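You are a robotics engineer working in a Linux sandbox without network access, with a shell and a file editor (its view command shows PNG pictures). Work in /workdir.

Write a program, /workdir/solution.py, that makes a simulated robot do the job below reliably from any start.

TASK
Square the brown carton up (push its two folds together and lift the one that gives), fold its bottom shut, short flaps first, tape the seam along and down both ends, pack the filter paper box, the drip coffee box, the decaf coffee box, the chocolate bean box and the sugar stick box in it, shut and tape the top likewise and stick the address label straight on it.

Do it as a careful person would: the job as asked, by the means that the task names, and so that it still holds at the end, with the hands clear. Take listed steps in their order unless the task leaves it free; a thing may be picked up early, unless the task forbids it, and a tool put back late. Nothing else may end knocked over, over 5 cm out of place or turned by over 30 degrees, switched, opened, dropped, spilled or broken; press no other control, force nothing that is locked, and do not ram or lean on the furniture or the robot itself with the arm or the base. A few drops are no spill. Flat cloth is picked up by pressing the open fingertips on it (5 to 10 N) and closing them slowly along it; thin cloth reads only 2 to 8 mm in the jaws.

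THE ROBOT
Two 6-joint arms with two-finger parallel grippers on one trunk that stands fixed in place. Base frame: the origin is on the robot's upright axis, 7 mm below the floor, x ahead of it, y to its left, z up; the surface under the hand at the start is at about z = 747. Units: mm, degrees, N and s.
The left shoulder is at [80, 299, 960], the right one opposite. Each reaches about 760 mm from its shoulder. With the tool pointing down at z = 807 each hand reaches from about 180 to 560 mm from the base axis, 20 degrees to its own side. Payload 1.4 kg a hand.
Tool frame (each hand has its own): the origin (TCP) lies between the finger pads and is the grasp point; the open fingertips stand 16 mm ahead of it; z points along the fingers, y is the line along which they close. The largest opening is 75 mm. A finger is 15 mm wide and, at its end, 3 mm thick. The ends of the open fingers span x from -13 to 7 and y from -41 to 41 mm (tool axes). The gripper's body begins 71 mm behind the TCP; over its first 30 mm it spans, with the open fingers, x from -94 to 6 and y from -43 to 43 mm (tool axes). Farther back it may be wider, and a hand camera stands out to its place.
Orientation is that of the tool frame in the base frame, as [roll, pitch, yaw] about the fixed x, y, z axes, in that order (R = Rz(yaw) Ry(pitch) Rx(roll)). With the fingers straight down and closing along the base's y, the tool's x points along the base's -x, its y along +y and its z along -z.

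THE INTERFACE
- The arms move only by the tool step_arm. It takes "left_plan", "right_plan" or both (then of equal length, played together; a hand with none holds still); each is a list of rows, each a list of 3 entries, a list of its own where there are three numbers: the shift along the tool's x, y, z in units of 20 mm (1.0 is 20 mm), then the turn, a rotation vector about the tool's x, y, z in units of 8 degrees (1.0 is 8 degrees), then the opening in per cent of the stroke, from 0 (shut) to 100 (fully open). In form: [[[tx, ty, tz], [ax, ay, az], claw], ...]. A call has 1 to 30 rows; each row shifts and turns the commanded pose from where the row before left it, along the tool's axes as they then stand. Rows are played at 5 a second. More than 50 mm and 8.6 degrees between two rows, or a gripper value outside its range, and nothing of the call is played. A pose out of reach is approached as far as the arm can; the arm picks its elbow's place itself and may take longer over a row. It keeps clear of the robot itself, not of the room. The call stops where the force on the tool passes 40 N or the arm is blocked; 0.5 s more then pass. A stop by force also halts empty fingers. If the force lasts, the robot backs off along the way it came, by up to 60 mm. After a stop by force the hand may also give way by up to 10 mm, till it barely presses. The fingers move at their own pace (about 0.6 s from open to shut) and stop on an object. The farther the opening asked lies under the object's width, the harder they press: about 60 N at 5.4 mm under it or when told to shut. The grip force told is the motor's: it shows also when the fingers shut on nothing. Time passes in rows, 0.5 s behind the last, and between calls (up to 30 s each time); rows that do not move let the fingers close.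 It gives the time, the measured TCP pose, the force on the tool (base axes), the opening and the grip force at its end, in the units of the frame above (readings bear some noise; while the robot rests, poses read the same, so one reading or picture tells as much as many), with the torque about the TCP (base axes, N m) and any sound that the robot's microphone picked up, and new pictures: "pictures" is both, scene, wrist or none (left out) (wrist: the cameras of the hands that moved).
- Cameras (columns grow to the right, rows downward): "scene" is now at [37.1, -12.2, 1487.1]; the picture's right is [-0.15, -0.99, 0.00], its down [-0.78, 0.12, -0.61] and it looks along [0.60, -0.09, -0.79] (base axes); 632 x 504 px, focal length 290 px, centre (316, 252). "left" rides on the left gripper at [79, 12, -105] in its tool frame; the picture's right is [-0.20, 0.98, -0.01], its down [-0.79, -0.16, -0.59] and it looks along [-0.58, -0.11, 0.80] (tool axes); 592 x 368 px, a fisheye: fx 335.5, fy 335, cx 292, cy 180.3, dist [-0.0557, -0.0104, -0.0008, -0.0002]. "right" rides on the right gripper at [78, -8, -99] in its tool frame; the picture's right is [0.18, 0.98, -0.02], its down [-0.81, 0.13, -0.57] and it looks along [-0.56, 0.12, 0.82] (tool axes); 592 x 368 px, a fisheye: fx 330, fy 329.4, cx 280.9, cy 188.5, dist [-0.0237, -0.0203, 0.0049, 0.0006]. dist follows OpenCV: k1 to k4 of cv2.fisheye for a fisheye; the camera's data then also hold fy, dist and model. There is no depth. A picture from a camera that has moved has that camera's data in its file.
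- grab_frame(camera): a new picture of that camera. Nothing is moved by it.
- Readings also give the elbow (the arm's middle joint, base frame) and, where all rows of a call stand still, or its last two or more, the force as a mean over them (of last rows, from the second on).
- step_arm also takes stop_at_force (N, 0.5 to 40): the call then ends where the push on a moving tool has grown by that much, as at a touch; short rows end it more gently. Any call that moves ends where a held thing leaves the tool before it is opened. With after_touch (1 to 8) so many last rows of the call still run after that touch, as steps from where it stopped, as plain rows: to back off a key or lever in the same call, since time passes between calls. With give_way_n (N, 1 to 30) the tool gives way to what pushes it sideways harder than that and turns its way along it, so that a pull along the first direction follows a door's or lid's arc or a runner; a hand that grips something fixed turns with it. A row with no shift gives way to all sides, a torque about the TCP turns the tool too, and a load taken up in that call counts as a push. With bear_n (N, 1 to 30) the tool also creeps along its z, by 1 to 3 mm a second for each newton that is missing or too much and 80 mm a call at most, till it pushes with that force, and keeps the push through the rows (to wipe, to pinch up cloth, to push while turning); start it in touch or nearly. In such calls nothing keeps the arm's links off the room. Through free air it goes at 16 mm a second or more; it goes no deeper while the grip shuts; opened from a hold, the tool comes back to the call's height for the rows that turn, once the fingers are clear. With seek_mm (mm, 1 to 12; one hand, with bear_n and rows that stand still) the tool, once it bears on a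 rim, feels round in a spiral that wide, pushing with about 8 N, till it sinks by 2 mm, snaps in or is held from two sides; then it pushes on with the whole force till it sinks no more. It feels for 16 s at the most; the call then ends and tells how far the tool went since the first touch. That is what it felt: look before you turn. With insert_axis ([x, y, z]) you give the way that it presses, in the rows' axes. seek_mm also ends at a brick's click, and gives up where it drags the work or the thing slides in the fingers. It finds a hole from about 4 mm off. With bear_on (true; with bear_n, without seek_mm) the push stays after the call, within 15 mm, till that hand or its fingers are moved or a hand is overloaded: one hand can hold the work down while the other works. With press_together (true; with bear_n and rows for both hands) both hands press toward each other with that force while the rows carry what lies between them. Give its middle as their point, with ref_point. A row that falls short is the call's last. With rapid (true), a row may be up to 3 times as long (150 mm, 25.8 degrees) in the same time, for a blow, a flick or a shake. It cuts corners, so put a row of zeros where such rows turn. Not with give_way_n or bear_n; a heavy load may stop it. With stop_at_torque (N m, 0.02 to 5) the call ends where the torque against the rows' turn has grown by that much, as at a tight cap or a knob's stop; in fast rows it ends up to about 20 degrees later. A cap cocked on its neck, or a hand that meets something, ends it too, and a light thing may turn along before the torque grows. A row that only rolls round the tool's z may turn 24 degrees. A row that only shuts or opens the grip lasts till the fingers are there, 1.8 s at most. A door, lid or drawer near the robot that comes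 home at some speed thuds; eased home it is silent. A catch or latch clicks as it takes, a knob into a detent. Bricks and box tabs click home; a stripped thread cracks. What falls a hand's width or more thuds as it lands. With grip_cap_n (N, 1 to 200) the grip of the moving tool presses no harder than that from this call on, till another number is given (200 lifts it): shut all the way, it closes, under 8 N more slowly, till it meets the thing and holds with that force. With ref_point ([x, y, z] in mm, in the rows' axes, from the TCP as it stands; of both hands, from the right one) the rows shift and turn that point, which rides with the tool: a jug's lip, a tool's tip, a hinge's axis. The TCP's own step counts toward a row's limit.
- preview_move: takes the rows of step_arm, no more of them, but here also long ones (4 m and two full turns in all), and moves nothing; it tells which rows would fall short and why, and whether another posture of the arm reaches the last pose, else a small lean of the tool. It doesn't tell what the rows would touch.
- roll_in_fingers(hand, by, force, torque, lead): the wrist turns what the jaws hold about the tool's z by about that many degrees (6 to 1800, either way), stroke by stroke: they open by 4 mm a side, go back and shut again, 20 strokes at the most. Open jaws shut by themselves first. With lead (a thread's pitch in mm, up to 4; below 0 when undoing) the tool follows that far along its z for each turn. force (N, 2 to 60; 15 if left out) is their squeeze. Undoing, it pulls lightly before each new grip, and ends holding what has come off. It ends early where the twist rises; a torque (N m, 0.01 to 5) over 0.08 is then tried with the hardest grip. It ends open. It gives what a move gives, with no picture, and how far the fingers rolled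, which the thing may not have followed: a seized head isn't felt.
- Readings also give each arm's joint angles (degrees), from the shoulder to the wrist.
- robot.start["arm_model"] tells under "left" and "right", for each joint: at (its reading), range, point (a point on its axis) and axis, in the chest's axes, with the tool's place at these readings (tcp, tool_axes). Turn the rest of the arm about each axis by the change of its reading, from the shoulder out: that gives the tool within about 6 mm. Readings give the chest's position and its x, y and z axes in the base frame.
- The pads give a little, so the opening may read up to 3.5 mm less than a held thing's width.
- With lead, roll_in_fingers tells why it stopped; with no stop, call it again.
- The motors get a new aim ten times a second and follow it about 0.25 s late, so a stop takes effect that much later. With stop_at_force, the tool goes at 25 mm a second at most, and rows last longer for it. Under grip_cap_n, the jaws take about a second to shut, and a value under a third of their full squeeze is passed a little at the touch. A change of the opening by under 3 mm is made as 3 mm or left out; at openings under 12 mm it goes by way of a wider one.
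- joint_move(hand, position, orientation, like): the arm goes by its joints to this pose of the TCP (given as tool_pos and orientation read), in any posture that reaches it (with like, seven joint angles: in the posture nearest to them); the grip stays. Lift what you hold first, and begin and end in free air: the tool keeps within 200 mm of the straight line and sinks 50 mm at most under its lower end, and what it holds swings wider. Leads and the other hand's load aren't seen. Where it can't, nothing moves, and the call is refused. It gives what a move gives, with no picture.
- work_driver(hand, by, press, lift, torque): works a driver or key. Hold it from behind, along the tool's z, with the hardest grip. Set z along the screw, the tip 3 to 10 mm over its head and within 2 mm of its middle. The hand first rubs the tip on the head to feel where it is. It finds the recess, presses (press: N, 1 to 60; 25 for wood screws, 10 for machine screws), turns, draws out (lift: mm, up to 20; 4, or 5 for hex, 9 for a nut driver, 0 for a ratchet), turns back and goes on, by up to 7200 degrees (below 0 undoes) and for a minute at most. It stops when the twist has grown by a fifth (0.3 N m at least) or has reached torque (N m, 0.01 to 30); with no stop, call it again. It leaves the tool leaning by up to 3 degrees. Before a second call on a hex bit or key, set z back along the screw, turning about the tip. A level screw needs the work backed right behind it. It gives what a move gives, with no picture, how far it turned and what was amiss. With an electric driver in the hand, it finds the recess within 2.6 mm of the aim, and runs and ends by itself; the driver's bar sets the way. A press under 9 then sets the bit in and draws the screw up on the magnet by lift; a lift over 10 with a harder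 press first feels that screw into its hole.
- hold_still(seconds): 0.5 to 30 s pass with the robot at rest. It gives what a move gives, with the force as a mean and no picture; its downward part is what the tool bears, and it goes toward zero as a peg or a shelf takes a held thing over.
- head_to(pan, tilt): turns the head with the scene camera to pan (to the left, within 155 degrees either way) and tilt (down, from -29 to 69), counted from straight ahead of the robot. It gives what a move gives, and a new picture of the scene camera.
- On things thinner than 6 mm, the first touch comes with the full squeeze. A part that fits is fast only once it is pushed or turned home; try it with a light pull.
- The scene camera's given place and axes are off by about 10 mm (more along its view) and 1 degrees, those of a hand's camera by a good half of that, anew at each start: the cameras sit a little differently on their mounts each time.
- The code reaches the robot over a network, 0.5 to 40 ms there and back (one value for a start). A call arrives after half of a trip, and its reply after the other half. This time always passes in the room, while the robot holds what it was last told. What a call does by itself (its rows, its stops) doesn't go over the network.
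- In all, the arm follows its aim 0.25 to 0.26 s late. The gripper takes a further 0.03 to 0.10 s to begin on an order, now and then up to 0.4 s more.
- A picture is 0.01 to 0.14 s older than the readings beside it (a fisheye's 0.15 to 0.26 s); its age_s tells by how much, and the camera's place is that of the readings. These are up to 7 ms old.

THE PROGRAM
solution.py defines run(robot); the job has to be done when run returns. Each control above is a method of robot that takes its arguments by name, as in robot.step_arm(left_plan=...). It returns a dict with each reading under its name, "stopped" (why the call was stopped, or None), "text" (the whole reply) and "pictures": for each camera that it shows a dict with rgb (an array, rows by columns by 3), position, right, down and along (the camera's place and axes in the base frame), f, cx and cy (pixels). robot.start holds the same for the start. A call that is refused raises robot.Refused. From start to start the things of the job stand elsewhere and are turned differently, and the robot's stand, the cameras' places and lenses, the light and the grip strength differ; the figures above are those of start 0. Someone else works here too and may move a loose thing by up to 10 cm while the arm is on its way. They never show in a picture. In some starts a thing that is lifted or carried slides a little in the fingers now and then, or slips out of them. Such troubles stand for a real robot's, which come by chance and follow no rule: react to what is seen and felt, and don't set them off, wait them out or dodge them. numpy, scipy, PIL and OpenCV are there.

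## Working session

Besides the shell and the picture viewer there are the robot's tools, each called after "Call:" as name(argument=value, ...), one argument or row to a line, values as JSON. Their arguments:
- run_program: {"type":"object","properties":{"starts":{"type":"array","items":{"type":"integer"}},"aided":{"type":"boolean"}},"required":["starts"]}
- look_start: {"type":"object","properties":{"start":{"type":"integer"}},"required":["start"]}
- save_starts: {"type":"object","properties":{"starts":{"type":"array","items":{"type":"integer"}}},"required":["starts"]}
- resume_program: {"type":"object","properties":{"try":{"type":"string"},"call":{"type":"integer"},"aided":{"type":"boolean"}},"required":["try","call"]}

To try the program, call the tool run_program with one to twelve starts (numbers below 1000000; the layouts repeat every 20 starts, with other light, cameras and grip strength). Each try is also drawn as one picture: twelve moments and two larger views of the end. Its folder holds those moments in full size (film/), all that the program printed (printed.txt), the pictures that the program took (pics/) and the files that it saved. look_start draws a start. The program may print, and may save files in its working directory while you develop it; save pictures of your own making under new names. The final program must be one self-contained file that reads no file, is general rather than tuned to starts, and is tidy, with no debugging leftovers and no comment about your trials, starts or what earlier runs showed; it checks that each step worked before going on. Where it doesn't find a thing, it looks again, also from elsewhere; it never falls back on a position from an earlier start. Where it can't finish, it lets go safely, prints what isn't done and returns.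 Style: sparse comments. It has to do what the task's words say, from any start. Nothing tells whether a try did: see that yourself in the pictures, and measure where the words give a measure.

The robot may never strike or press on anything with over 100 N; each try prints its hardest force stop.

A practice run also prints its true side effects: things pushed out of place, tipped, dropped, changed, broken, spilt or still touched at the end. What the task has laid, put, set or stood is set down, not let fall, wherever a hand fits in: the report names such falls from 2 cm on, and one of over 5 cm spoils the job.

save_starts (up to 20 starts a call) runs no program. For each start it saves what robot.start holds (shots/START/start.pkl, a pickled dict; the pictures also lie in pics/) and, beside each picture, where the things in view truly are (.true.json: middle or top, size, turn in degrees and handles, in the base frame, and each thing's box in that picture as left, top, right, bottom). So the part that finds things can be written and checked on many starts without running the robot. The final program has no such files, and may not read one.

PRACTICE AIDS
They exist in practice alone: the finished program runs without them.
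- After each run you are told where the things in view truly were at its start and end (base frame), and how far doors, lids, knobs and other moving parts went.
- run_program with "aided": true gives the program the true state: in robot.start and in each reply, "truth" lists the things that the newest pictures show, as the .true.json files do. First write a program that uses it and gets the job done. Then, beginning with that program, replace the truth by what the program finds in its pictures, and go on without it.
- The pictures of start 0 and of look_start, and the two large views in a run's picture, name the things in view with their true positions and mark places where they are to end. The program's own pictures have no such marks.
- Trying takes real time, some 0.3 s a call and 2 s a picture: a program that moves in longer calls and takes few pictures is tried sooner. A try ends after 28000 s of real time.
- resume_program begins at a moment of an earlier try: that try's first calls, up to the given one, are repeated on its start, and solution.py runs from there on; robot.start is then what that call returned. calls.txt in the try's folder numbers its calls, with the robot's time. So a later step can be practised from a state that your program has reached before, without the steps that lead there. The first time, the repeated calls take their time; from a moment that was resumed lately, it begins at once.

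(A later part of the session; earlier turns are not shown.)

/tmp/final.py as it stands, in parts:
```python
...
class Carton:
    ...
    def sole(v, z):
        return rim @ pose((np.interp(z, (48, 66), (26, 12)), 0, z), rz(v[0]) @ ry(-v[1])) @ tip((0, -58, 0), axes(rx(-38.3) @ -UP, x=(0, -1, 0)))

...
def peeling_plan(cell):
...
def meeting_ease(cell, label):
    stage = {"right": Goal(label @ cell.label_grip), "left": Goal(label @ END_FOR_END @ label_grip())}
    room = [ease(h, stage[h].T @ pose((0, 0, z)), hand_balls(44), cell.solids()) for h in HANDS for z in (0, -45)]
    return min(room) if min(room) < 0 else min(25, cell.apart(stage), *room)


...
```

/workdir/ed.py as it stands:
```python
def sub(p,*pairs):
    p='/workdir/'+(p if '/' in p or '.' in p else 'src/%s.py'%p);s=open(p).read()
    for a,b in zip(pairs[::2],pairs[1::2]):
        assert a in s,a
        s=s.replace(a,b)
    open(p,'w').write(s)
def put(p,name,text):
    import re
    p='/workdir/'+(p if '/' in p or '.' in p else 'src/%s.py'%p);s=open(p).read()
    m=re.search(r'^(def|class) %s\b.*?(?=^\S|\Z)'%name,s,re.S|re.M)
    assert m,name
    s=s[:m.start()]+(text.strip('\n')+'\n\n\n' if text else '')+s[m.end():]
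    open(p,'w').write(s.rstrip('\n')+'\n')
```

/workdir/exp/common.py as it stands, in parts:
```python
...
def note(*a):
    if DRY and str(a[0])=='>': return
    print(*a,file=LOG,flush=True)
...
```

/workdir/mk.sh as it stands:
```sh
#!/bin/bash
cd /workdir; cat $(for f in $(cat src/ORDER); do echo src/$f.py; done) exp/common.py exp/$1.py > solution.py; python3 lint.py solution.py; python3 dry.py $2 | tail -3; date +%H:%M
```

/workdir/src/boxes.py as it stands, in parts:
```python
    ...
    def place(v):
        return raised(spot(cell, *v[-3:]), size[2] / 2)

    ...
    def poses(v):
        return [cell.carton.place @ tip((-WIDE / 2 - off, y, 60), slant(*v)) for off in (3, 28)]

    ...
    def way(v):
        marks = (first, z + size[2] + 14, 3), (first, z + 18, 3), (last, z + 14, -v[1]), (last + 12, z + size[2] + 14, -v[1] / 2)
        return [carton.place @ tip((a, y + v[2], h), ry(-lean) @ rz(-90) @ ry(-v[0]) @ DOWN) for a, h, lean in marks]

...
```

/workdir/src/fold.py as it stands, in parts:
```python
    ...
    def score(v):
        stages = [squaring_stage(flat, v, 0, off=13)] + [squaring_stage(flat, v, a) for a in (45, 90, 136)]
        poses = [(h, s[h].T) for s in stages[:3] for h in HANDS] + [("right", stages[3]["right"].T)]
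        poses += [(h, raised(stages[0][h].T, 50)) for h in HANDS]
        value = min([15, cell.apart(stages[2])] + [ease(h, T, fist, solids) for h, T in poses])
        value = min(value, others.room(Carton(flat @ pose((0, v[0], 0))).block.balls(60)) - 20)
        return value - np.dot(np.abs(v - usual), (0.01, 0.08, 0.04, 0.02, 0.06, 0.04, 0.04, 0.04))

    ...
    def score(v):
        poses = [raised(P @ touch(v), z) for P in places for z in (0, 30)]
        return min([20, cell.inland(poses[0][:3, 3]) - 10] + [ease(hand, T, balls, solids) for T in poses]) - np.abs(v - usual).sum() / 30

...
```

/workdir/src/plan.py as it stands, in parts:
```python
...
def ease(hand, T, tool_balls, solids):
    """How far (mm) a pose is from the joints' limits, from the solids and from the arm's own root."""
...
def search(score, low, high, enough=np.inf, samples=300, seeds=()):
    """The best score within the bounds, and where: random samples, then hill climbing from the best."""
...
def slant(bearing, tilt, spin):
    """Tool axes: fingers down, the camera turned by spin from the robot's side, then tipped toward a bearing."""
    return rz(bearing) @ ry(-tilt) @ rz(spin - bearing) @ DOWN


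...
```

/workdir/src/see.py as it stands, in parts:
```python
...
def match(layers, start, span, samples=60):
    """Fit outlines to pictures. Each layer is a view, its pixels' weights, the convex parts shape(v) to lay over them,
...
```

```bash
cd /workdir && for s in 305 308 310 311 314 319 320 322 324 333; do echo "== $s"; W=170 ./lg 084 $s | grep -i "TROUBLE\|RESYNC\|refus\|stop \[\|label\|rip\|seam\|redo" | grep -v "^STEP" | head -12; done 2>&1 | cut -c1-170
```

```text
== 305
shift drip left 0 12 [0 37 -1 9] [485 351 -10]
 drip [3 2 -3] -2 tilt 5 
 drip [9 0 0] -1
TROUBLE the filter is not where it was pack_boxes:2776 pack_box:2504 take_box:2276 confirm_box:1422
pack drip 9 [14.5 40.7] 9
 drip [11 -3 1] 0 tilt 2 
 drip [-12 -62 31] 89 tilt 3 
 drip [-12 -62 31] 89 tilt 3 
 drip [-46 -61 29] -89 tilt 1 
 drip [-46 -61 28] -89
 !call 764 heard: snap, rip
label plan 11 [-1.1 -0.8 26 0]
== 308
pack drip 9 [14.9 41] 9
 drip [1 1 -4] 0 tilt 1 
 drip [-18 -59 28] 89 tilt 2 
 drip [-18 -59 28] 89 tilt 2 
 drip [-53 -58 27] -89 tilt 1 
 drip [-53 -58 27] -89 tilt 1 
label plan 8 [-29 -1 38.4 0.1]
 held label [-1.9 4.7 3.1] 0.96
 held label [-6 4.2 -0.6] 0.98
 held label [4.5 -3.4 -0.9] 1.0
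 held label [4.4 -3.1 -1.1] 1.0
== 310
pack drip 8 [12.3 39.1] 8
 drip [3 3 1] 1 tilt 2 
 drip [-13 -61 30] -90 tilt 2 
 drip [-13 -61 30] -90 tilt 2 
 drip [-48 -62 29] -90 tilt 1 
 drip [-48 -61 29] -90 tilt 1 
label plan 11 [10.8 0.5 15.1 0]
 held label [-0.5 -1.4 -1.4] 0.99
 held label [-5.4 -7.3 2.8] 0.98
 held label [4.4 -1.1 -0.1] 1.0
 held label [4.4 -0.9 0.7] 1.0
== 311
shift drip left 0 12 [-19 38 0 -11] [389 433 -4]
 drip [0 6 -8] 2 tilt 1 
 drip [12 8 -2] 1
pack drip 9 [14.5 40.7] 9
 drip [1 1 -2] 0 tilt 2 
 drip [-17 -55 27] 89 tilt 2 
 drip [-17 -55 26] 89 tilt 1 
 drip [-49 -55 26] -89
 drip [-49 -55 26] -89
 !call 713 heard: snap, rip
label plan 11 [10.5 0 16 0]
 held label [4.8 1.4 -2.7] 0.99
== 314
shift drip left 0 12 [-26 23 0 -5] [441 518 13]
 drip [4 1 1] 2 tilt 1 
 drip [7 1 2] 2
TROUBLE stopped in row 11 (left hand): the held thing left the tool pack_boxes:2776 pack_box:2500 shift_box:2362 travel:840
TROUBLE the left hand missed the filter pack_boxes:2776 pack_box:2504 take_box:2284
pack drip 8 [12.3 39.1] 8
 drip [3 -1 1] 1 tilt 1 
 drip [-15 -59 31] -89 tilt 2 
 drip [-12 -58 30] -88 tilt 1 
 drip [-46 -59 30] -88
 drip [-45 -59 30] -88
 !call 823 heard: snap, rip
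== 319
pack drip 9 [14.3 40.5] 9
 drip [2 -1 0] 1 tilt 2 
 drip [-16 -57 29] 90 tilt 3 
 drip [-13 -56 27] 90 tilt 1 
 drip [-46 -57 27] -89
 drip [-46 -57 27] -88
 !call 731 heard: snap, rip
label plan 11 [10.3 0.5 15 0]
 held label [1.5 3.3 -3.8] 0.98
 held label [-1.8 -2.7 4.9] 0.98
 held label [4.1 -3 1.6] 1.0
 held label [3.9 -3.1 2.2] 1.0
== 320
shift drip left 0 12 [-13 3 0 3] [492 361 30]
TROUBLE the drip is not where it was make_room:2746 clear_boxes:2439 shift_box:2361
shift drip left 0 12 [-7 36 -1 -4] [522 416 92]
 drip [5 0 -2] 1 tilt 2 
 drip [8 -5 1] 1
 tight 33 persist:2838 tape_seam:2788 run_tape:2180
pack drip 9 [15 40.9] 9
 drip [-2 1 0] 1 tilt 1 
 drip [-12 -59 30] 90 tilt 3 
 drip [-12 -58 29] 90 tilt 1 
 drip [-45 -58 28] -88
 drip [-45 -58 28] -88
== 322
pack drip 9 [15.1 41] 9
 drip [-1 1 -1] 1 tilt 2 
 drip [-16 -57 28] 89 tilt 3 
 drip [-16 -57 28] 89 tilt 3 
 drip [-48 -57 26] -89
 drip [-48 -56 26] -89
 !call 697 heard: snap, rip
label plan 11 [10 0.6 14.9 -0.1]
 held label [1.7 1.7 -1.5] 0.98
 held label [-3.7 -1.5 1.4] 0.97
 held label [4.2 -1.8 2.1] 1.0
 held label [4.2 -1.7 1.8] 1.0
== 324
pack drip 9 [14.9 41.1] 9
 drip [1 -2 0] -1 tilt 1 
 drip [-17 -61 29] 90 tilt 1 
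 drip [-17 -61 29] 90 tilt 1 
 drip [-51 -60 29] -89
 drip [-51 -60 29] -89
 tight 29 persist:2838 tape_seam:2788 run_tape:2180
label plan -8 [63.8 0.6 3.4 -24.5]
 edge 0.3 persist stick_label peel_label
 held label [0.9 -3.4 1.5] 0.87
 held label [-0.5 -5.3 1.2] 0.96
 held label [2.2 -1.8 0.6] 1.0
== 333
TROUBLE stopped in row 5 (left hand): the held thing left the tool make_room:2746 clear_boxes:2439 shift_box:2361
pack drip 8 [13.6 41.4] 8
 drip [-2 1 1] 0 tilt 2 
 drip [-21 -55 28] -90 tilt 3 
 drip [-14 -52 26] -88 tilt 1 
 drip [-47 -54 26] -85
 drip [-47 -53 26] -85
TROUBLE stopped in row 5 (left hand): the held thing left the tool pack_boxes:2776 pack_box:2504 take_box:2287 go:381
 RESYNC right (np.float64(13.121443995445526), np.float64(1.3542541253883649))
label plan 10 [31.3 0.6 15 0.2]
 held label [-1.3 3.2 -2.1] 0.98
 held label [-3.6 -0.8 1.8] 0.97
```

```bash
cd /workdir && ls runs/084_start311 | grep -v "^ck_" ; ls runs/084_start311/film | head -20; python3 -c "
from PIL import Image
import glob
for f in glob.glob('runs/084_start311/*.png'): print(f,Image.open(f).size)"
```

```text
calls.txt
film
film.png
log.txt
pics
printed.txt
solution.py
00_0s.png
01_1000s.png
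02_1151s.png
03_1169s.png
04_1197s.png
05_1281s.png
06_1431s.png
07_1463s.png
08_1500s.png
09_1534s.png
10_1580s.png
11_1586s.png
runs/084_start311/film.png (1280, 1000)
```

View /workdir/runs/084_start311/film.png

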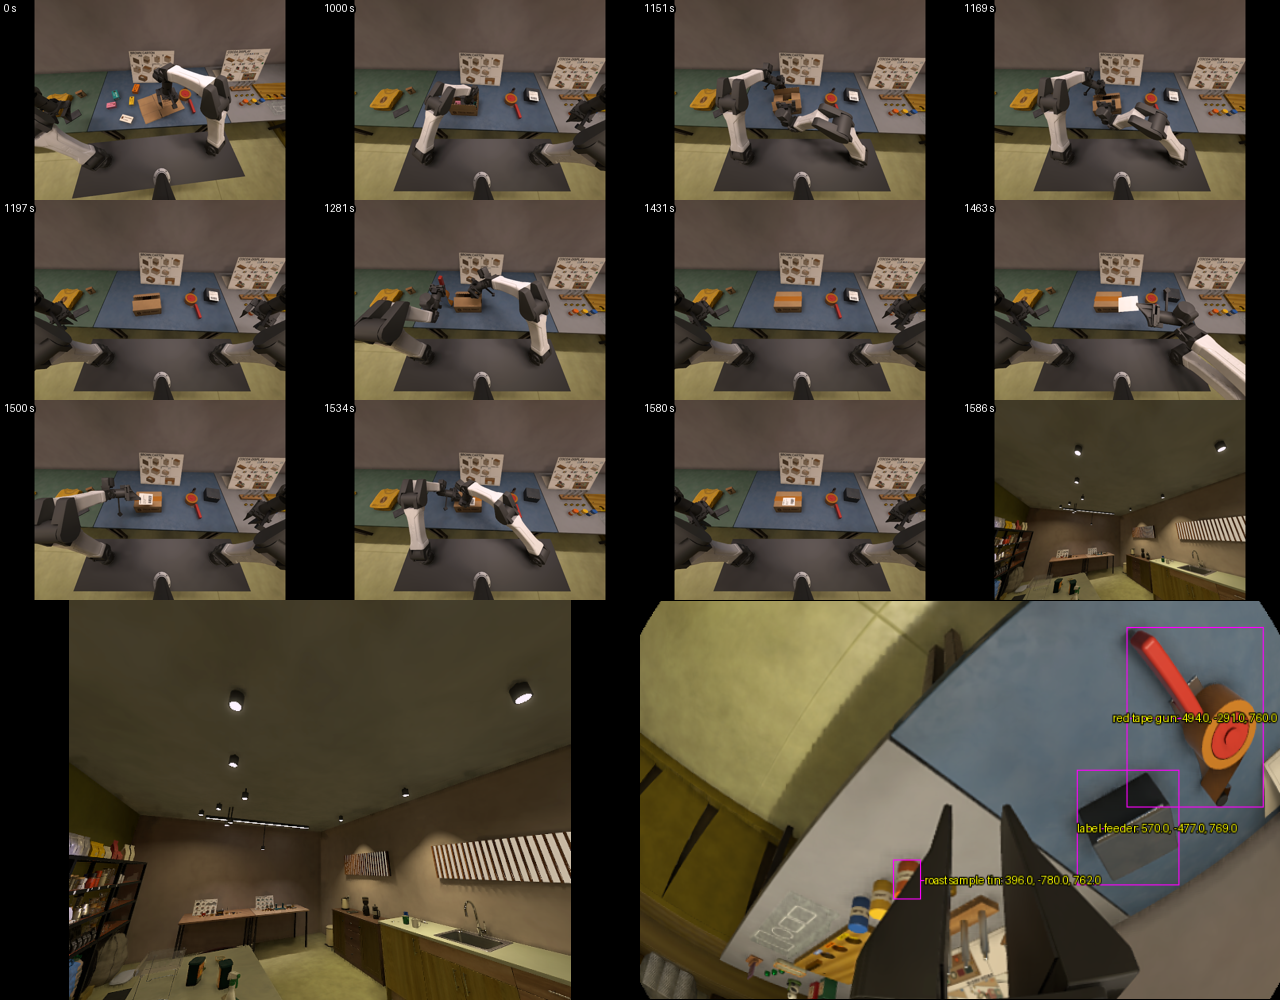

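```bash
cd /workdir && cat src/label.py; W=200 ./lg 084 311 10 10 | tail -32
```

```text
# On the near flap and along the seam, as the instruction sheet shows.
LABEL_SPOT = pose((-24, 0, 0), rz(-90))
PINCH, END_FOR_END = pose((0, 0, 9)), pose((0, 0, 0), rz(180))


def label_grip(skew=10, flip=-1):
    """The hand on the label's near edge, one finger above it and one below."""
    R = rz(skew) @ axes((1, 0, 0), x=(0, math.copysign(1, flip), 0))
    return pose((10 - LABEL[0] / 2, -30 * math.sin(math.radians(skew)), 0), R) @ inv(PINCH)


def bent(grip, bend, twist=0):
    """The same hold, with the label's edge bent up as the hand slopes."""
    pinch = grip @ PINCH
    return pose(pinch[:3, 3], rotv((twist, bend, 0)) @ pinch[:3, :3]) @ inv(PINCH)


def peeling_way(label, skew, flip, bend, twist):
    marks = -31 * rz(skew)[:, 0], (0, 0, 0), (0, 0, bend / 9), (-3, 0, 25), (0, 0, 100)
    return [label @ pose(p) @ bent(label_grip(skew, flip), bend, twist) for p in marks]


def peeling_plan(cell):
    balls, solids = hand_balls(24)[8:], Solids(cell.solids("feeder").blocks + cell.blocks["feeder"][:1])

    def score(v):
        strain = np.abs(v - (0, 0, 15, 0)) @ (0.06, 0, 0.1, 0.15) + 3 * max(math.hypot(*v[2:]) - 40, 0)
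        strain += max(10 - v[0] if v[1] > 0 else v[0] - 25, 0)
        return min(12, *(ease("right", T, balls, solids) for T in peeling_way(cell.label, *v))) - strain

    seeds = [(skew, flip, 15, -skew / 4) for skew in (-55, -25, 0, 30, 60) for flip in (-1, 1)]
    return search(score, (-75, -1, 0, -25), (75, 1, 40, 25), 11.8, 200, seeds)


def hold_label(cell, hand, grip):
    cell.label_grip = grip
    cell.hold(hand, "label", moved(inv(grip), np.array([[0, 0, 0, 62]])))


def peel_label(cell):
    see_label(cell)
    value, v = peeling_plan(cell)
    note('label plan', round(value), v)
    way = peeling_way(cell.label, *v)
    cell.travel("right", way[0], 24)
    cell.settle("right")
    cell.move({"right": way[1:3]}, speed=30)
    cell.settle("right")
    cell.grip("right", 0, grip_cap_n=40)
    cell.taken_at = way[2]
    hold_label(cell, "right", label_grip(*v[:2]))
    cell.move({"right": way[3:]}, speed=30)
    snap(cell, 'off')


def fit_label(cell, expected, pivot, span):
    """The label, shifted from where it is expected and turned about a point of it."""
    def posed(v):
        return expected @ pose(pivot + vec(*v[:2], 0), rz(v[2])) @ pose(-pivot)

    view = cell.look()
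    weights = weighed(filled(view, blobs(coloured(view, "sheet"), 100)), hidden(cell, view))
    weights[view.cover([b.corners() for b in cell.blocks.get("sheet", [])], 1)] = 0
    v, quality, _ = match([(view, weights, lambda v: [Block(posed(v), LABEL).corners()])], np.zeros(3), span)
    note('  held label', v, round(quality, 2))
    return posed(v) if quality > 0.6 else None


def show_label(cell, hand, place):
    """Holds the label up to the head, to see how it lies in the hand."""
    cell.travel(hand, place @ cell.label_grip, speed=120)
    cell.settle(hand)
    found = fit_label(cell, cell.at(hand) @ inv(cell.label_grip), (cell.label_grip @ PINCH)[:3, 3], (10, 10, 50))
    if found is None:
        cell.hold(hand)
        raise Trouble("the label is not seen in the %s hand" % hand)
    hold_label(cell, hand, inv(found) @ cell.at(hand))
    snap(cell, 'shown')
    return found


def facing_head(point):
    return pose(point, axes(unit(EYE - point), x=(1, 0, 0)))


def meeting_ease(cell, label):
    stage = {"right": Goal(label @ cell.label_grip), "left": Goal(label @ END_FOR_END @ label_grip())}
    room = [ease(h, stage[h].T @ pose((0, 0, z)), hand_balls(44), cell.solids()) for h in HANDS for z in (0, -45)]
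    return min(room) if min(room) < 0 else min(25, cell.apart(stage), *room)


def label_meeting(cell):
    """Where the right hand can offer the label, either side up, so that the left one gets at its far edge."""
    over = 180 * (cell.label_grip[2, 1] > 0)

    def place(v):
        return facing_head(v[:3] + cell.table * UP) @ pose((0, 0, 0), rotv((*v[3:5], 0)) @ rz(v[5]) @ rx(over))

    seeds = [(275, y, 365, 0, 17, turn) for y in (-80, -40, 0, 50) for turn in range(60, 140, 10)]
    value, v = search(lambda v: meeting_ease(cell, place(v)) - max(math.hypot(*v[3:5]) - 15, 0) / 2,
                      (250, -120, 240, -30, -30, 30), (330, 100, 390, 30, 30, 160), 24, seeds=seeds)
    note('meeting', round(value), v.round())
    return place(v)


def pass_label(cell):
    """The right hand may have had to take it at a slant; the left one takes it square, as laying it straight needs."""
    for _ in range(3):
        label = show_label(cell, "right", label_meeting(cell))
        if meeting_ease(cell, label) > 8:
            break
    T = label @ END_FOR_END @ label_grip()
    cell.travel("left", T @ pose((0, 0, -45)), 44)
    cell.go("left", T, speed=40)
    cell.settle("left")
    snap(cell, 'offered')
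    cell.grip("left", 0, grip_cap_n=40)
    cell.grip("right", 24)
    cell.hold("right")
    hold_label(cell, "left", label_grip())
    cell.taken_at = laying_way(cell, cell.carton.rim @ LABEL_SPOT)[2]
    cell.go("right", pose(-20 * label[:3, 0]) @ cell.aim("right") @ pose((0, 0, -35)), speed=30)
    snap(cell, 'passed')
    cell.rest("right")


def laying_way(cell, target):
    """From above the lid down onto it, and the way off the label."""
    return [target @ pose(p) @ bent(cell.label_grip, 28) for p in ((18, 0, 68), (6, 0, 30), (0, 0, 5), (-35, 0, 12))]


def pinning_hand(cell, target, beside):
    """How the right hand stands to press on the label, clear of the left one."""
    balls, solids = hand_balls(0), cell.solids("carton")

    def score(v):
        stages = [{"right": Goal(tip(apply(target, (x, 0, z)), slant(*v)), push=-force * UP), "left": Goal(T)}
                  for T in beside for x, z, force in ((-15, 0, 9), (-15, 0, 0), (-15, 40, 0), (42, 40, 0))]
        room = [min(cell.apart(s, balls), ease("right", s["right"].T, balls, solids)) for s in stages]
        return min(20, *room) - v[1] / 10

    value, v = search(score, (-30, 0, -180), (180, 45, 180), 19, 200)
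    note('pin', round(value), v)
    return slant(*v)


def lay_label(cell):
    show_label(cell, "left", facing_head(apply(cell.carton.rim, (-80, 0, 120))) @ pose((0, 0, 0), rz(-90) @ ry(15)))
    target = see_carton(cell).rim @ LABEL_SPOT
    way = laying_way(cell, target)
    pinning = pinning_hand(cell, target, way[2:])

    def pin(x, z=0, force=0):
        return Goal(tip(apply(target, (x, 0, z)), pinning), 0, -force * UP)

    cell.go("left", way[0], speed=60, joints=True)
    cell.settle("left")
    snap(cell, 'over')
    cell.move({"left": way[1:3]}, speed=30)
    cell.settle("left", within=2)
    snap(cell, 'laid')
    cell.hold("left")
    cell.label_laid = True
    try:
        cell.travel("right", pin(30, 40).T, 0, grip_cap_n=200)
        cell.move({"right": [pin(x, *a) for x in (35, 12, -12) for a in ((12,), (0,), (0, 9), (0, 9), (0,), (12,))][:-2]}, speed=40, dwell=2)
        snap(cell, 'pinned')
    finally:
        cell.grip("left", 12, grip_cap_n=200)
        cell.go("left", way[3], speed=20)
    snap(cell, 'away')
    cell.move({"right": [pin(-12), pin(-12, 12), pin(30, 40)]}, speed=40)
    cell.rest()


def label_on_lid(cell):
    found = fit_label(cell, see_carton(cell).rim @ LABEL_SPOT, np.zeros(3), (25, 25, 25))
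    if found is None:
        raise Trouble("the label is not seen on the carton")
    return found


def rub_label(cell):
    label = label_on_lid(cell)

    def dab(x, z=0, force=0):
        return Goal(label @ tip((x, 0, z), slant(80, 12, 0)), 44, -force * UP)

    cell.travel("left", dab(0, 20).T, 44)
    cell.move({"left": [dab(x, *a) for x in (0, 20, 39, -20, -39) for a in ((12,), (0,), (0, 9), (0, 9), (0,), (12,))]}, speed=50)
    cell.rest()
    snap(cell, 'done')


def stick_label(cell):
    if not cell.label_laid:
        if not any(cell.holding.values()):
            to_bench(cell, FOLDING, lambda: np.all(np.less(gap(cell.carton.place, spot(cell, *FOLDING)), (45, 14))))
            peel_label(cell)
        if cell.holding["right"]:
            pass_label(cell)
        lay_label(cell)
    rub_label(cell)
    if abs(heading(inv(label_on_lid(cell)) @ cell.carton.rim @ LABEL_SPOT)) > 8:
        raise Trouble("the label does not lie straight on the carton")
STEP 10 stick the label on call 794 t 1431 16:46 cpu 153
carton@795 3 [487 102] 0 off [1 0] 0 shear 0 [90 90] err [0 -1] 0
label plan 11 [10.5 0 16 0]
off 806 [-1 2 -2] [0 -1 -2] 0.3 [532 -468 885] y -102.0 t 26
meeting 24 [275 -40 365 0 17 90]
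 held label [4.8 1.4 -2.7] 0.99
shown 814 [0 1 -2] [0 -1 1] 44.9 [280 -32 1086] y -179.0 t 157
offered 822 [2 2 -6] [1 -1 -1] 44.9 [281 -32 1086] y -179.0 t 157
passed 827 [1 3 -7] [0 -1 0] 0.3 [282 -32 1080] y -179.0 t 165
 held label [0 -5.2 4.5] 0.99
shown 836 [-2 0 1] [1 1 0] 0.3 [406 105 948] y -3.0 t 47
carton@837 3 [486 102] 0 off [-1 0] 1 shear 0 [90 90] err [-1 -1] 0
pin 18 [78.7 15.4 162.3]
over 843 [-2 0 -1] [-2 0 0] 0.3 [458 92 876] y -1.0 t 37
laid 849 [-1 -1 6] [0 4 5] 0.3 [459 99 843] y -1.0 t 1
pinned 855 [-1 -1 6] [0 2 5] 0.3 [460 99 843] y -1.0 t 0
away 859 [-2 -2 0] [-1 -2 1] 12.2 [460 101 836] y -1.0 t 0
carton@864 3 [487 102] -1 off [1 0] -1 shear 0 [90 90] err [0 -1] -1
 held label [2.9 -3.7 0.4] 1.0
done 872 [-3 1 0] [2 1 1] 44.6 [460 101 836] y -1.0 t 0
carton@873 3 [486 101] -1 off [0 0] 0 shear 0 [90 90] err [-2 -2] -1
 held label [2.7 -3.2 0.5] 1.0
```

```bash
cd /workdir && cat final.py; cat exp/full.py; grep -n "value, v = \|, weight = " src/*.py
```

```text
import re,sys
s=''.join(open('/workdir/src/%s.py'%f).read() for f in open('/workdir/src/ORDER').read().split())
dev=re.compile(r'\s*((v|b)?note\(|show\(|bstate\(|snap\(|cell\.dry_width)')
out=[l for l in s.split('\n') if not dev.match(l)]
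for l in out:
    if re.search(r'\b((v|b)?note|show|bstate|snap)\(|dry_width',l): print('LEFT',l)
for l in s.split('\n'):
    if dev.match(l) and not all(dev.match(x) for x in l.split('; ')): print('MIXED',l)
open(sys.argv[1],'w').write('\n'.join(out))
def run(robot):
    R=Cell(robot);truth(robot.start)
    try: run_steps(R)
    except Exception: note('CRASH',traceback.format_exc()[-900:])
    away(robot)
src/boxes.py:45:    value, v = search(score, (-end, -25, -16, -30, -15, -15, -15), (end, 48, 16, 30, 15, 15, 30), 14, 100, seeds)
src/boxes.py:216:    value, v = max(map(best_on, range(4)), key=lambda found: found[0])
src/boxes.py:261:    value, v = search(score, (10, 40, -180), (70, 85, 180), 25, 60)
src/boxes.py:276:    value, v = search(lambda v: min([12] + [ease("left", T, fist, solids) for T in way(v)]) - abs(v[2]) / 2 - abs(v[1] - 10) / 4,
src/fold.py:72:    value, v = squaring_plan(cell, flat)
src/fold.py:133:    value, v = search(score, low, high, 24.9, 20, [usual])
src/fold.py:206:    value, v = search(lambda v: min([20] + [ease("left", sole(v, z), fist, solids) for z in (0, 95)]) - np.abs(v).sum() / 4,
src/label.py:44:    value, v = peeling_plan(cell)
src/label.py:102:    value, v = search(lambda v: meeting_ease(cell, place(v)) - max(math.hypot(*v[3:5]) - 15, 0) / 2,
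src/label.py:144:    value, v = search(score, (-30, 0, -180), (180, 45, 180), 19, 200)
src/move.py:42:    value, v = search(score, (5, -5, -180), (58, 13, 180), 18, 90)
src/see.py:243:        v, quality, weight = match(gun_layers(view, covered, posed)[::-1], np.zeros(4), (25, 25, 12, 3), 20)
src/see.py:296:            v, quality, weight = match([(view, weighed(top, covered), lambda v: [lying(cell, v, size).corners()[1::2]]),
src/see.py:329:    v, quality, weight = match([(view, weights, shrunk)], start, span, 2 * reach)
src/see.py:440:        v, quality, weight = match([(view, w, lambda v: [lying(cell, v, size).corners()]) for view, w in zip(views, weights)],
src/tape.py:82:            value, v = search(score, low, high, 11, 100, [(*first, cant, *place) for place in places])
src/tape.py:238:    value, v = search(score, (0, -60, -80, -40, 0, -180), (len(options), 60, 90, 140, 70, 180), 50, 1200, seeds)
```

```bash
cd /workdir && sed -n 204,210p src/fold.py; cat > e1.py <<'E'
exec(open('/workdir/ed.py').read())
sub('see',"v, quality, weight = match([(view, weights, shrunk)]","v, quality, _ = match([(view, weights, shrunk)]")
sub('boxes',"""    value, v = search(score, (10, 40, -180), (70, 85, 180), 25, 60)
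    note('stop', round(value), v)
    return poses(v)
""","""    return poses(search(score, (10, 40, -180), (70, 85, 180), 25, 60)[1])
""","""    value, v = search(lambda v: min([12] + [ease("left", T, fist, solids) for T in way(v)]) - abs(v[2]) / 2 - abs(v[1] - 10) / 4,
                      (0, 0, -5), (50, 14, 15), 11.5, 60)
    note('shove', round(value), v)
    over, down, home, back = way(v)
""","""    def score(v):
        return min([12] + [ease("left", T, fist, solids) for T in way(v)]) - abs(v[2]) / 2 - abs(v[1] - 10) / 4

    over, down, home, back = way(search(score, (0, 0, -5), (50, 14, 15), 11.5, 60)[1])
""")
sub('label',"""    value, v = peeling_plan(cell)
    note('label plan', round(value), v)
""","""    v = peeling_plan(cell)
    note('label plan', v)
""","11.8, 200, seeds)","11.8, 200, seeds)[1]","""    value, v = search(lambda v: meeting_ease(cell, place(v)) - max(math.hypot(*v[3:5]) - 15, 0) / 2,
                      (250, -120, 240, -30, -30, 30), (330, 100, 390, 30, 30, 160), 24, seeds=seeds)
    note('meeting', round(value), v.round())
    return place(v)
""","""    return place(search(lambda v: meeting_ease(cell, place(v)) - max(math.hypot(*v[3:5]) - 15, 0) / 2,
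                        (250, -120, 240, -30, -30, 30), (330, 100, 390, 30, 30, 160), 24, seeds=seeds)[1])
""","""    value, v = search(score, (-30, 0, -180), (180, 45, 180), 19, 200)
    note('pin', round(value), v)
    return slant(*v)
""","""    return slant(*search(score, (-30, 0, -180), (180, 45, 180), 19, 200)[1])
""")
E
python3 e1.py
```

```text
        return rim @ pose((np.interp(z, (48, 66), (26, 12)), 0, z), rz(v[0]) @ ry(-v[1])) @ tip((0, -58, 0), axes(rx(-38.3) @ -UP, x=(0, -1, 0)))

    value, v = search(lambda v: min([20] + [ease("left", sole(v, z), fist, solids) for z in (0, 95)]) - np.abs(v).sum() / 4,
                      (-12, -5), (12, 8), 19.9, 20, [(0, 0)])
    note('sole', round(value), v)
    cell.travel("left", sole(v, 95), 0)
    confirm_carton(cell)
```

```bash
cd /workdir && cat > e1.py <<'E'
exec(open('/workdir/ed.py').read())
sub('fold',"""    value, v = search(lambda v: min([20] + [ease("left", sole(v, z), fist, solids) for z in (0, 95)]) - np.abs(v).sum() / 4,
                      (-12, -5), (12, 8), 19.9, 20, [(0, 0)])
    note('sole', round(value), v)
""","""    v = search(lambda v: min([20] + [ease("left", sole(v, z), fist, solids) for z in (0, 95)]) - np.abs(v).sum() / 4,
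               (-12, -5), (12, 8), 19.9, 20, [(0, 0)])[1]
""")
E
python3 e1.py; python3 final.py /tmp/fin.py; python3 lint.py /tmp/fin.py all; wc /tmp/fin.py; head -30 /tmp/fin.py; time ./mk.sh full 1 2>&1 | tail -4
```

```text
unused ['run']
  2788  16616 128228 /tmp/fin.py
import copy
import itertools
import math
import re

import cv2
import numpy as np
from scipy.linalg import block_diag
from scipy.optimize import minimize
from scipy.spatial import ConvexHull
from scipy.spatial.distance import cdist
from scipy.spatial.transform import Rotation

HANDS = ("left", "right")
UP = np.array([0.0, 0.0, 1.0])


def vec(*a):
    return np.array(a, float)


def unit(v):
    v = np.asarray(v, float)
    return v / np.linalg.norm(v)


def rotv(v):
    return Rotation.from_rotvec(np.radians(v)).as_matrix()


STEP 11 END call 414
STEP 11 END call 414
dry ok
17:02
real	1m20.219s
user	1m19.540s
sys	0m0.087s
```

Call:
run_program(
  starts=[316,317,341,343,346,347,349,352,355,358,356,357],
  aided=true,
)

```text
start 316: the program ran to its end; ended at 1811 s after 985 calls; force stops 0; side effects: none; picture: runs/085_start316/film.png
truly, at the start (base frame, mm): filter paper box middle [467.0, 251.0, 753.0], turned -142.0 degrees; brown carton inside top [470.0, 82.0, 818.0], turned -101.0 degrees; drip coffee box middle [695.0, 85.0, 759.0], turned -82.0 degrees; decaf coffee box middle [611.0, 336.0, 759.0], turned 14.0 degrees; chocolate bean box middle [472.0, 468.0, 756.0], turned -146.0 degrees; sugar stick box middle [672.0, 237.0, 754.0], turned 14.0 degrees; address label middle [592.0, -440.0, 814.0], turned -75.0 degrees; brown carton back bottom flap middle [399.0, -57.0, 750.0], turned to 0.0 degrees (shut 90.0, open 0.0); brown carton back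 wall middle [486.0, -74.0, 750.0], turned to 178.0 degrees (shut 90.0, open 0.0); brown carton front bottom flap middle [426.0, 90.0, 741.0], turned to 0.0 degrees (shut 90.0, open 0.0); brown carton left bottom flap middle [436.0, 124.0, 747.0], turned to 0.0 degrees (shut 90.0, open 0.0); brown carton left wall middle [520.0, 108.0, 747.0], turned to 2.0 degrees (shut 90.0, open 0.0); red tape gun middle [492.0, -253.0, 768.0], turned -7.0 degrees; brown carton back top flap middle [573.0, -90.0, 750.0], turned to 0.0 degrees (shut 90.0, open 0.0); brown carton front top flap middle [601.0, 58.0, 741.0], turned to 0.0 degrees (shut 90.0, open 0.0); brown carton left top flap middle [604.0, 93.0, 747.0], turned to 0.0 degrees (shut 90.0, open 0.0)
truly, at the end (base frame, mm): brown carton middle [566.0, 104.0, 791.0], turned -91.0 degrees; address label middle [460.0, 101.0, 844.0], turned 0.0 degrees; roast sample tin middle [471.0, -737.0, 770.0], turned -90.0 degrees; red tape gun middle [497.0, -255.0, 768.0], turned -5.0 degrees
truly, parts that move: brown carton back bottom flap turns from 90 (shut) to 0 (open) degrees: 0 at the start, -1.4 to 90.8 on the way, 90 at the end; brown carton back wall turns from 90 (shut) to 0 (open) degrees: 178 at the start, 45 to 178 on the way, 88.9 at the end; brown carton front bottom flap turns from 90 (shut) to 0 (open) degrees: 0 at the start, -5.1 to 90.7 on the way, 90 at the end; brown carton left bottom flap turns from 90 (shut) to 0 (open) degrees: 0 at the start, 0 to 165.7 on the way, 89.9 at the end; brown carton left wall turns from 90 (shut) to 0 (open) degrees: 2 at the start, 2 to 135 on the way, 91.1 at the end; brown carton back top flap turns from 90 (shut) to 0 (open) degrees: 0 at the start, 0 to 90.3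 on the way, 90.3 at the end; brown carton front top flap turns from 90 (shut) to 0 (open) degrees: 0 at the start, -0.6 to 90.3 on the way, 90.2 at the end; brown carton left top flap turns from 90 (shut) to 0 (open) degrees: 0 at the start, 0 to 110.9 on the way, 90 at the end
Trouble: stopped in row 1 (left hand): the held thing left the tool; the commanded pose is now the measured one.
Trouble: stopped in row 4 (left hand): the held thing left the tool; the commanded pose is now the measured one.
Trouble: the sugar stick box is not where it was.

start 317: the program ran to its end; ended at 1611 s after 860 calls; force stops 0; side effects: none; picture: runs/085_start317/film.png
truly, at the start (base frame, mm): brown carton middle [359.0, 160.0, 744.0], turned -91.0 degrees; filter paper box middle [316.0, 493.0, 757.0], turned -42.0 degrees; brown carton inside top [314.0, 160.0, 821.0], turned -91.0 degrees; drip coffee box middle [563.0, 357.0, 763.0], turned -92.0 degrees; decaf coffee box middle [559.0, 493.0, 763.0], turned -62.0 degrees; chocolate bean box middle [406.0, 351.0, 760.0], turned 61.0 degrees; sugar stick box middle [265.0, 384.0, 758.0], turned 64.0 degrees; address label middle [473.0, -351.0, 818.0], turned -102.0 degrees; brown carton back bottom flap middle [269.0, 11.0, 753.0], turned to 0.0 degrees (shut 90.0, open 0.0); brown carton back wall middle [358.0, 10.0, 753.0], turned to 178.0 degrees (shut 90.0, open 0.0); brown carton front bottom flap middle [270.0, 160.0, 744.0], turned to 0.0 degrees (shut 90.0, open 0.0); brown carton left bottom flap middle [274.0, 196.0, 751.0], turned to 0.0 degrees (shut 90.0, open 0.0); brown carton back top flap middle [446.0, 9.0, 753.0], turned to 0.0 degrees (shut 90.0, open 0.0); brown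 carton left wall middle [359.0, 195.0, 751.0], turned to 2.0 degrees (shut 90.0, open 0.0); brown carton front top flap middle [448.0, 159.0, 744.0], turned to 0.0 degrees (shut 90.0, open 0.0); brown carton left top flap middle [444.0, 194.0, 751.0], turned to 0.0 degrees (shut 90.0, open 0.0)
truly, at the end (base frame, mm): brown carton middle [572.0, 99.0, 795.0], turned -91.0 degrees; address label middle [467.0, 95.0, 847.0], turned -3.0 degrees; roast sample tin middle [384.0, -679.0, 774.0], turned -89.0 degrees; label feeder middle [505.0, -358.0, 780.0], turned -102.0 degrees; riser knob middle [475.0, -726.0, 752.0], turned -89.0 degrees; brown carton left wall middle [496.0, 213.0, 795.0], turned to 91.1 degrees (shut 90.0, open 0.0); roast sample tin middle [388.0, -829.0, 774.0], turned -89.0 degrees; brown carton left top flap middle [495.0, 175.0, 842.0], turned to 89.9 degrees (shut 90.0, open 0.0)
truly, parts that move: brown carton back bottom flap turns from 90 (shut) to 0 (open) degrees: 0 at the start, -1.4 to 90.8 on the way, 90 at the end; brown carton back wall turns from 90 (shut) to 0 (open) degrees: 178 at the start, 45 to 178 on the way, 88.9 at the end; brown carton front bottom flap turns from 90 (shut) to 0 (open) degrees: 0 at the start, -4.5 to 90.7 on the way, 90 at the end; brown carton left bottom flap turns from 90 (shut) to 0 (open) degrees: 0 at the start, 0 to 165.5 on the way, 89.9 at the end; brown carton back top flap turns from 90 (shut) to 0 (open) degrees: 0 at the start, 0 to 90.3 on the way, 90.2 at the end; brown carton left wall turns from 90 (shut) to 0 (open) degrees: 2 at the start, 2 to 135 on the way, 91.1 at the end; brown carton front top flap turns from 90 (shut) to 0 (open) degrees: 0 at the start, -0.4 to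 90.3 on the way, 90.2 at the end; brown carton left top flap turns from 90 (shut) to 0 (open) degrees: 0 at the start, 0 to 110 on the way, 89.9 at the end
Trouble: the carton is not where it was.

start 341: the program ran to its end; ended at 61 s after 13 calls; force stops 0; side effects: none; picture: runs/085_start341/film.png
truly, at the start (base frame, mm): brown carton middle [323.0, -178.0, 752.0], turned -129.0 degrees; filter paper box middle [433.0, -3.0, 764.0], turned 66.0 degrees; brown carton inside top [289.0, -150.0, 828.0], turned -129.0 degrees; drip coffee box middle [482.0, 164.0, 770.0], turned -180.0 degrees; decaf coffee box middle [478.0, -110.0, 770.0], turned 122.0 degrees; chocolate bean box middle [565.0, 51.0, 767.0], turned -3.0 degrees; sugar stick box middle [362.0, 65.0, 765.0], turned -70.0 degrees; brown carton back wall middle [228.0, -294.0, 761.0], turned to 178.0 degrees (shut 90.0, open 0.0); brown carton back top flap middle [297.0, -350.0, 761.0], turned to 0.0 degrees (shut 90.0, open 0.0); brown carton back bottom flap middle [160.0, -238.0, 761.0], turned to 0.0 degrees (shut 90.0, open 0.0); brown carton front top flap middle [392.0, -234.0, 752.0], turned to 0.0 degrees (shut 90.0, open 0.0); red tape gun middle [140.0, -469.0, 779.0], turned -41.0 degrees; brown carton left wall middle [346.0, -151.0, 758.0], turned to 2.0 degrees (shut 90.0, open 0.0); brown carton front bottom flap middle [255.0, -122.0, 752.0], turned to 0.0 degrees (shut 90.0, open 0.0); brown carton left top flap middle [411.0, -205.0, 758.0], turned to 0.0 degrees (shut 90.0, open 0.0); brown carton left bottom flap middle [280.0, -97.0, 758.0], turned to 0.0 degrees (shut 90.0, open 0.0)
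truly, at the end (base frame, mm): brown carton middle [323.0, -178.0, 752.0], turned -129.0 degrees; filter paper box middle [433.0, -3.0, 764.0], turned 66.0 degrees; brown carton inside top [289.0, -150.0, 828.0], turned -129.0 degrees; drip coffee box middle [482.0, 164.0, 770.0], turned -180.0 degrees; decaf coffee box middle [478.0, -110.0, 770.0], turned 122.0 degrees; chocolate bean box middle [565.0, 51.0, 767.0], turned -3.0 degrees; sugar stick box middle [362.0, 65.0, 765.0], turned -70.0 degrees; brown carton back wall middle [228.0, -294.0, 761.0], turned to 178.0 degrees (shut 90.0, open 0.0); brown carton back top flap middle [297.0, -350.0, 761.0], turned to 0.0 degrees (shut 90.0, open 0.0); red tape gun middle [140.0, -469.0, 779.0], turned -41.0 degrees; brown carton left wall middle [346.0, -151.0, 758.0], turned to 2.0 degrees (shut 90.0, open 0.0); brown carton front bottom flap middle [255.0, -122.0, 752.0], turned to 0.0 degrees (shut 90.0, open 0.0); brown carton left top flap middle [411.0, -205.0, 758.0], turned to 0.0 degrees (shut 90.0, open 0.0); brown carton left bottom flap middle [280.0, -97.0, 758.0], turned to 0.0 degrees (shut 90.0, open 0.0); carton leaflet middle [553.0, -463.0, 883.0], turned -129.0 degrees
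truly, parts that move: brown carton back wall turns from 90 (shut) to 0 (open) degrees: 178 at the start, 178 to 178 on the way, 178 at the end; brown carton back top flap turns from 90 (shut) to 0 (open) degrees: 0 at the start, 0 to 0 on the way, 0 at the end; brown carton back bottom flap turns from 90 (shut) to 0 (open) degrees: 0 at the start, 0 to 0 on the way, 0 at the end; brown carton front top flap turns from 90 (shut) to 0 (open) degrees: 0 at the start, 0 to 0 on the way, 0 at the end; brown carton left wall turns from 90 (shut) to 0 (open) degrees: 2 at the start, 2 to 2 on the way, 2 at the end; brown carton front bottom flap turns from 90 (shut) to 0 (open) degrees: 0 at the start, 0 to 0 on the way, 0 at the end; brown carton left top flap turns from 90 (shut) to 0 (open) degrees: 0 at the start, 0 to 0 on the way, 0 at the end; brown carton left bottom flap turns from 90 (shut) to 0 (open) degrees: 0 at the start, 0 to 0 on the way, 0 at the end
Trouble: an arm fell short of its goal.
Trouble: an arm fell short of its goal.
Trouble: an arm fell short of its goal.
Trouble: an arm fell short of its goal.
Trouble: an arm fell short of its goal.
Trouble: an arm fell short of its goal.

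start 343: the program ran to its end; ended at 1571 s after 858 calls; force stops 0; side effects: none; picture: runs/085_start343/film.png
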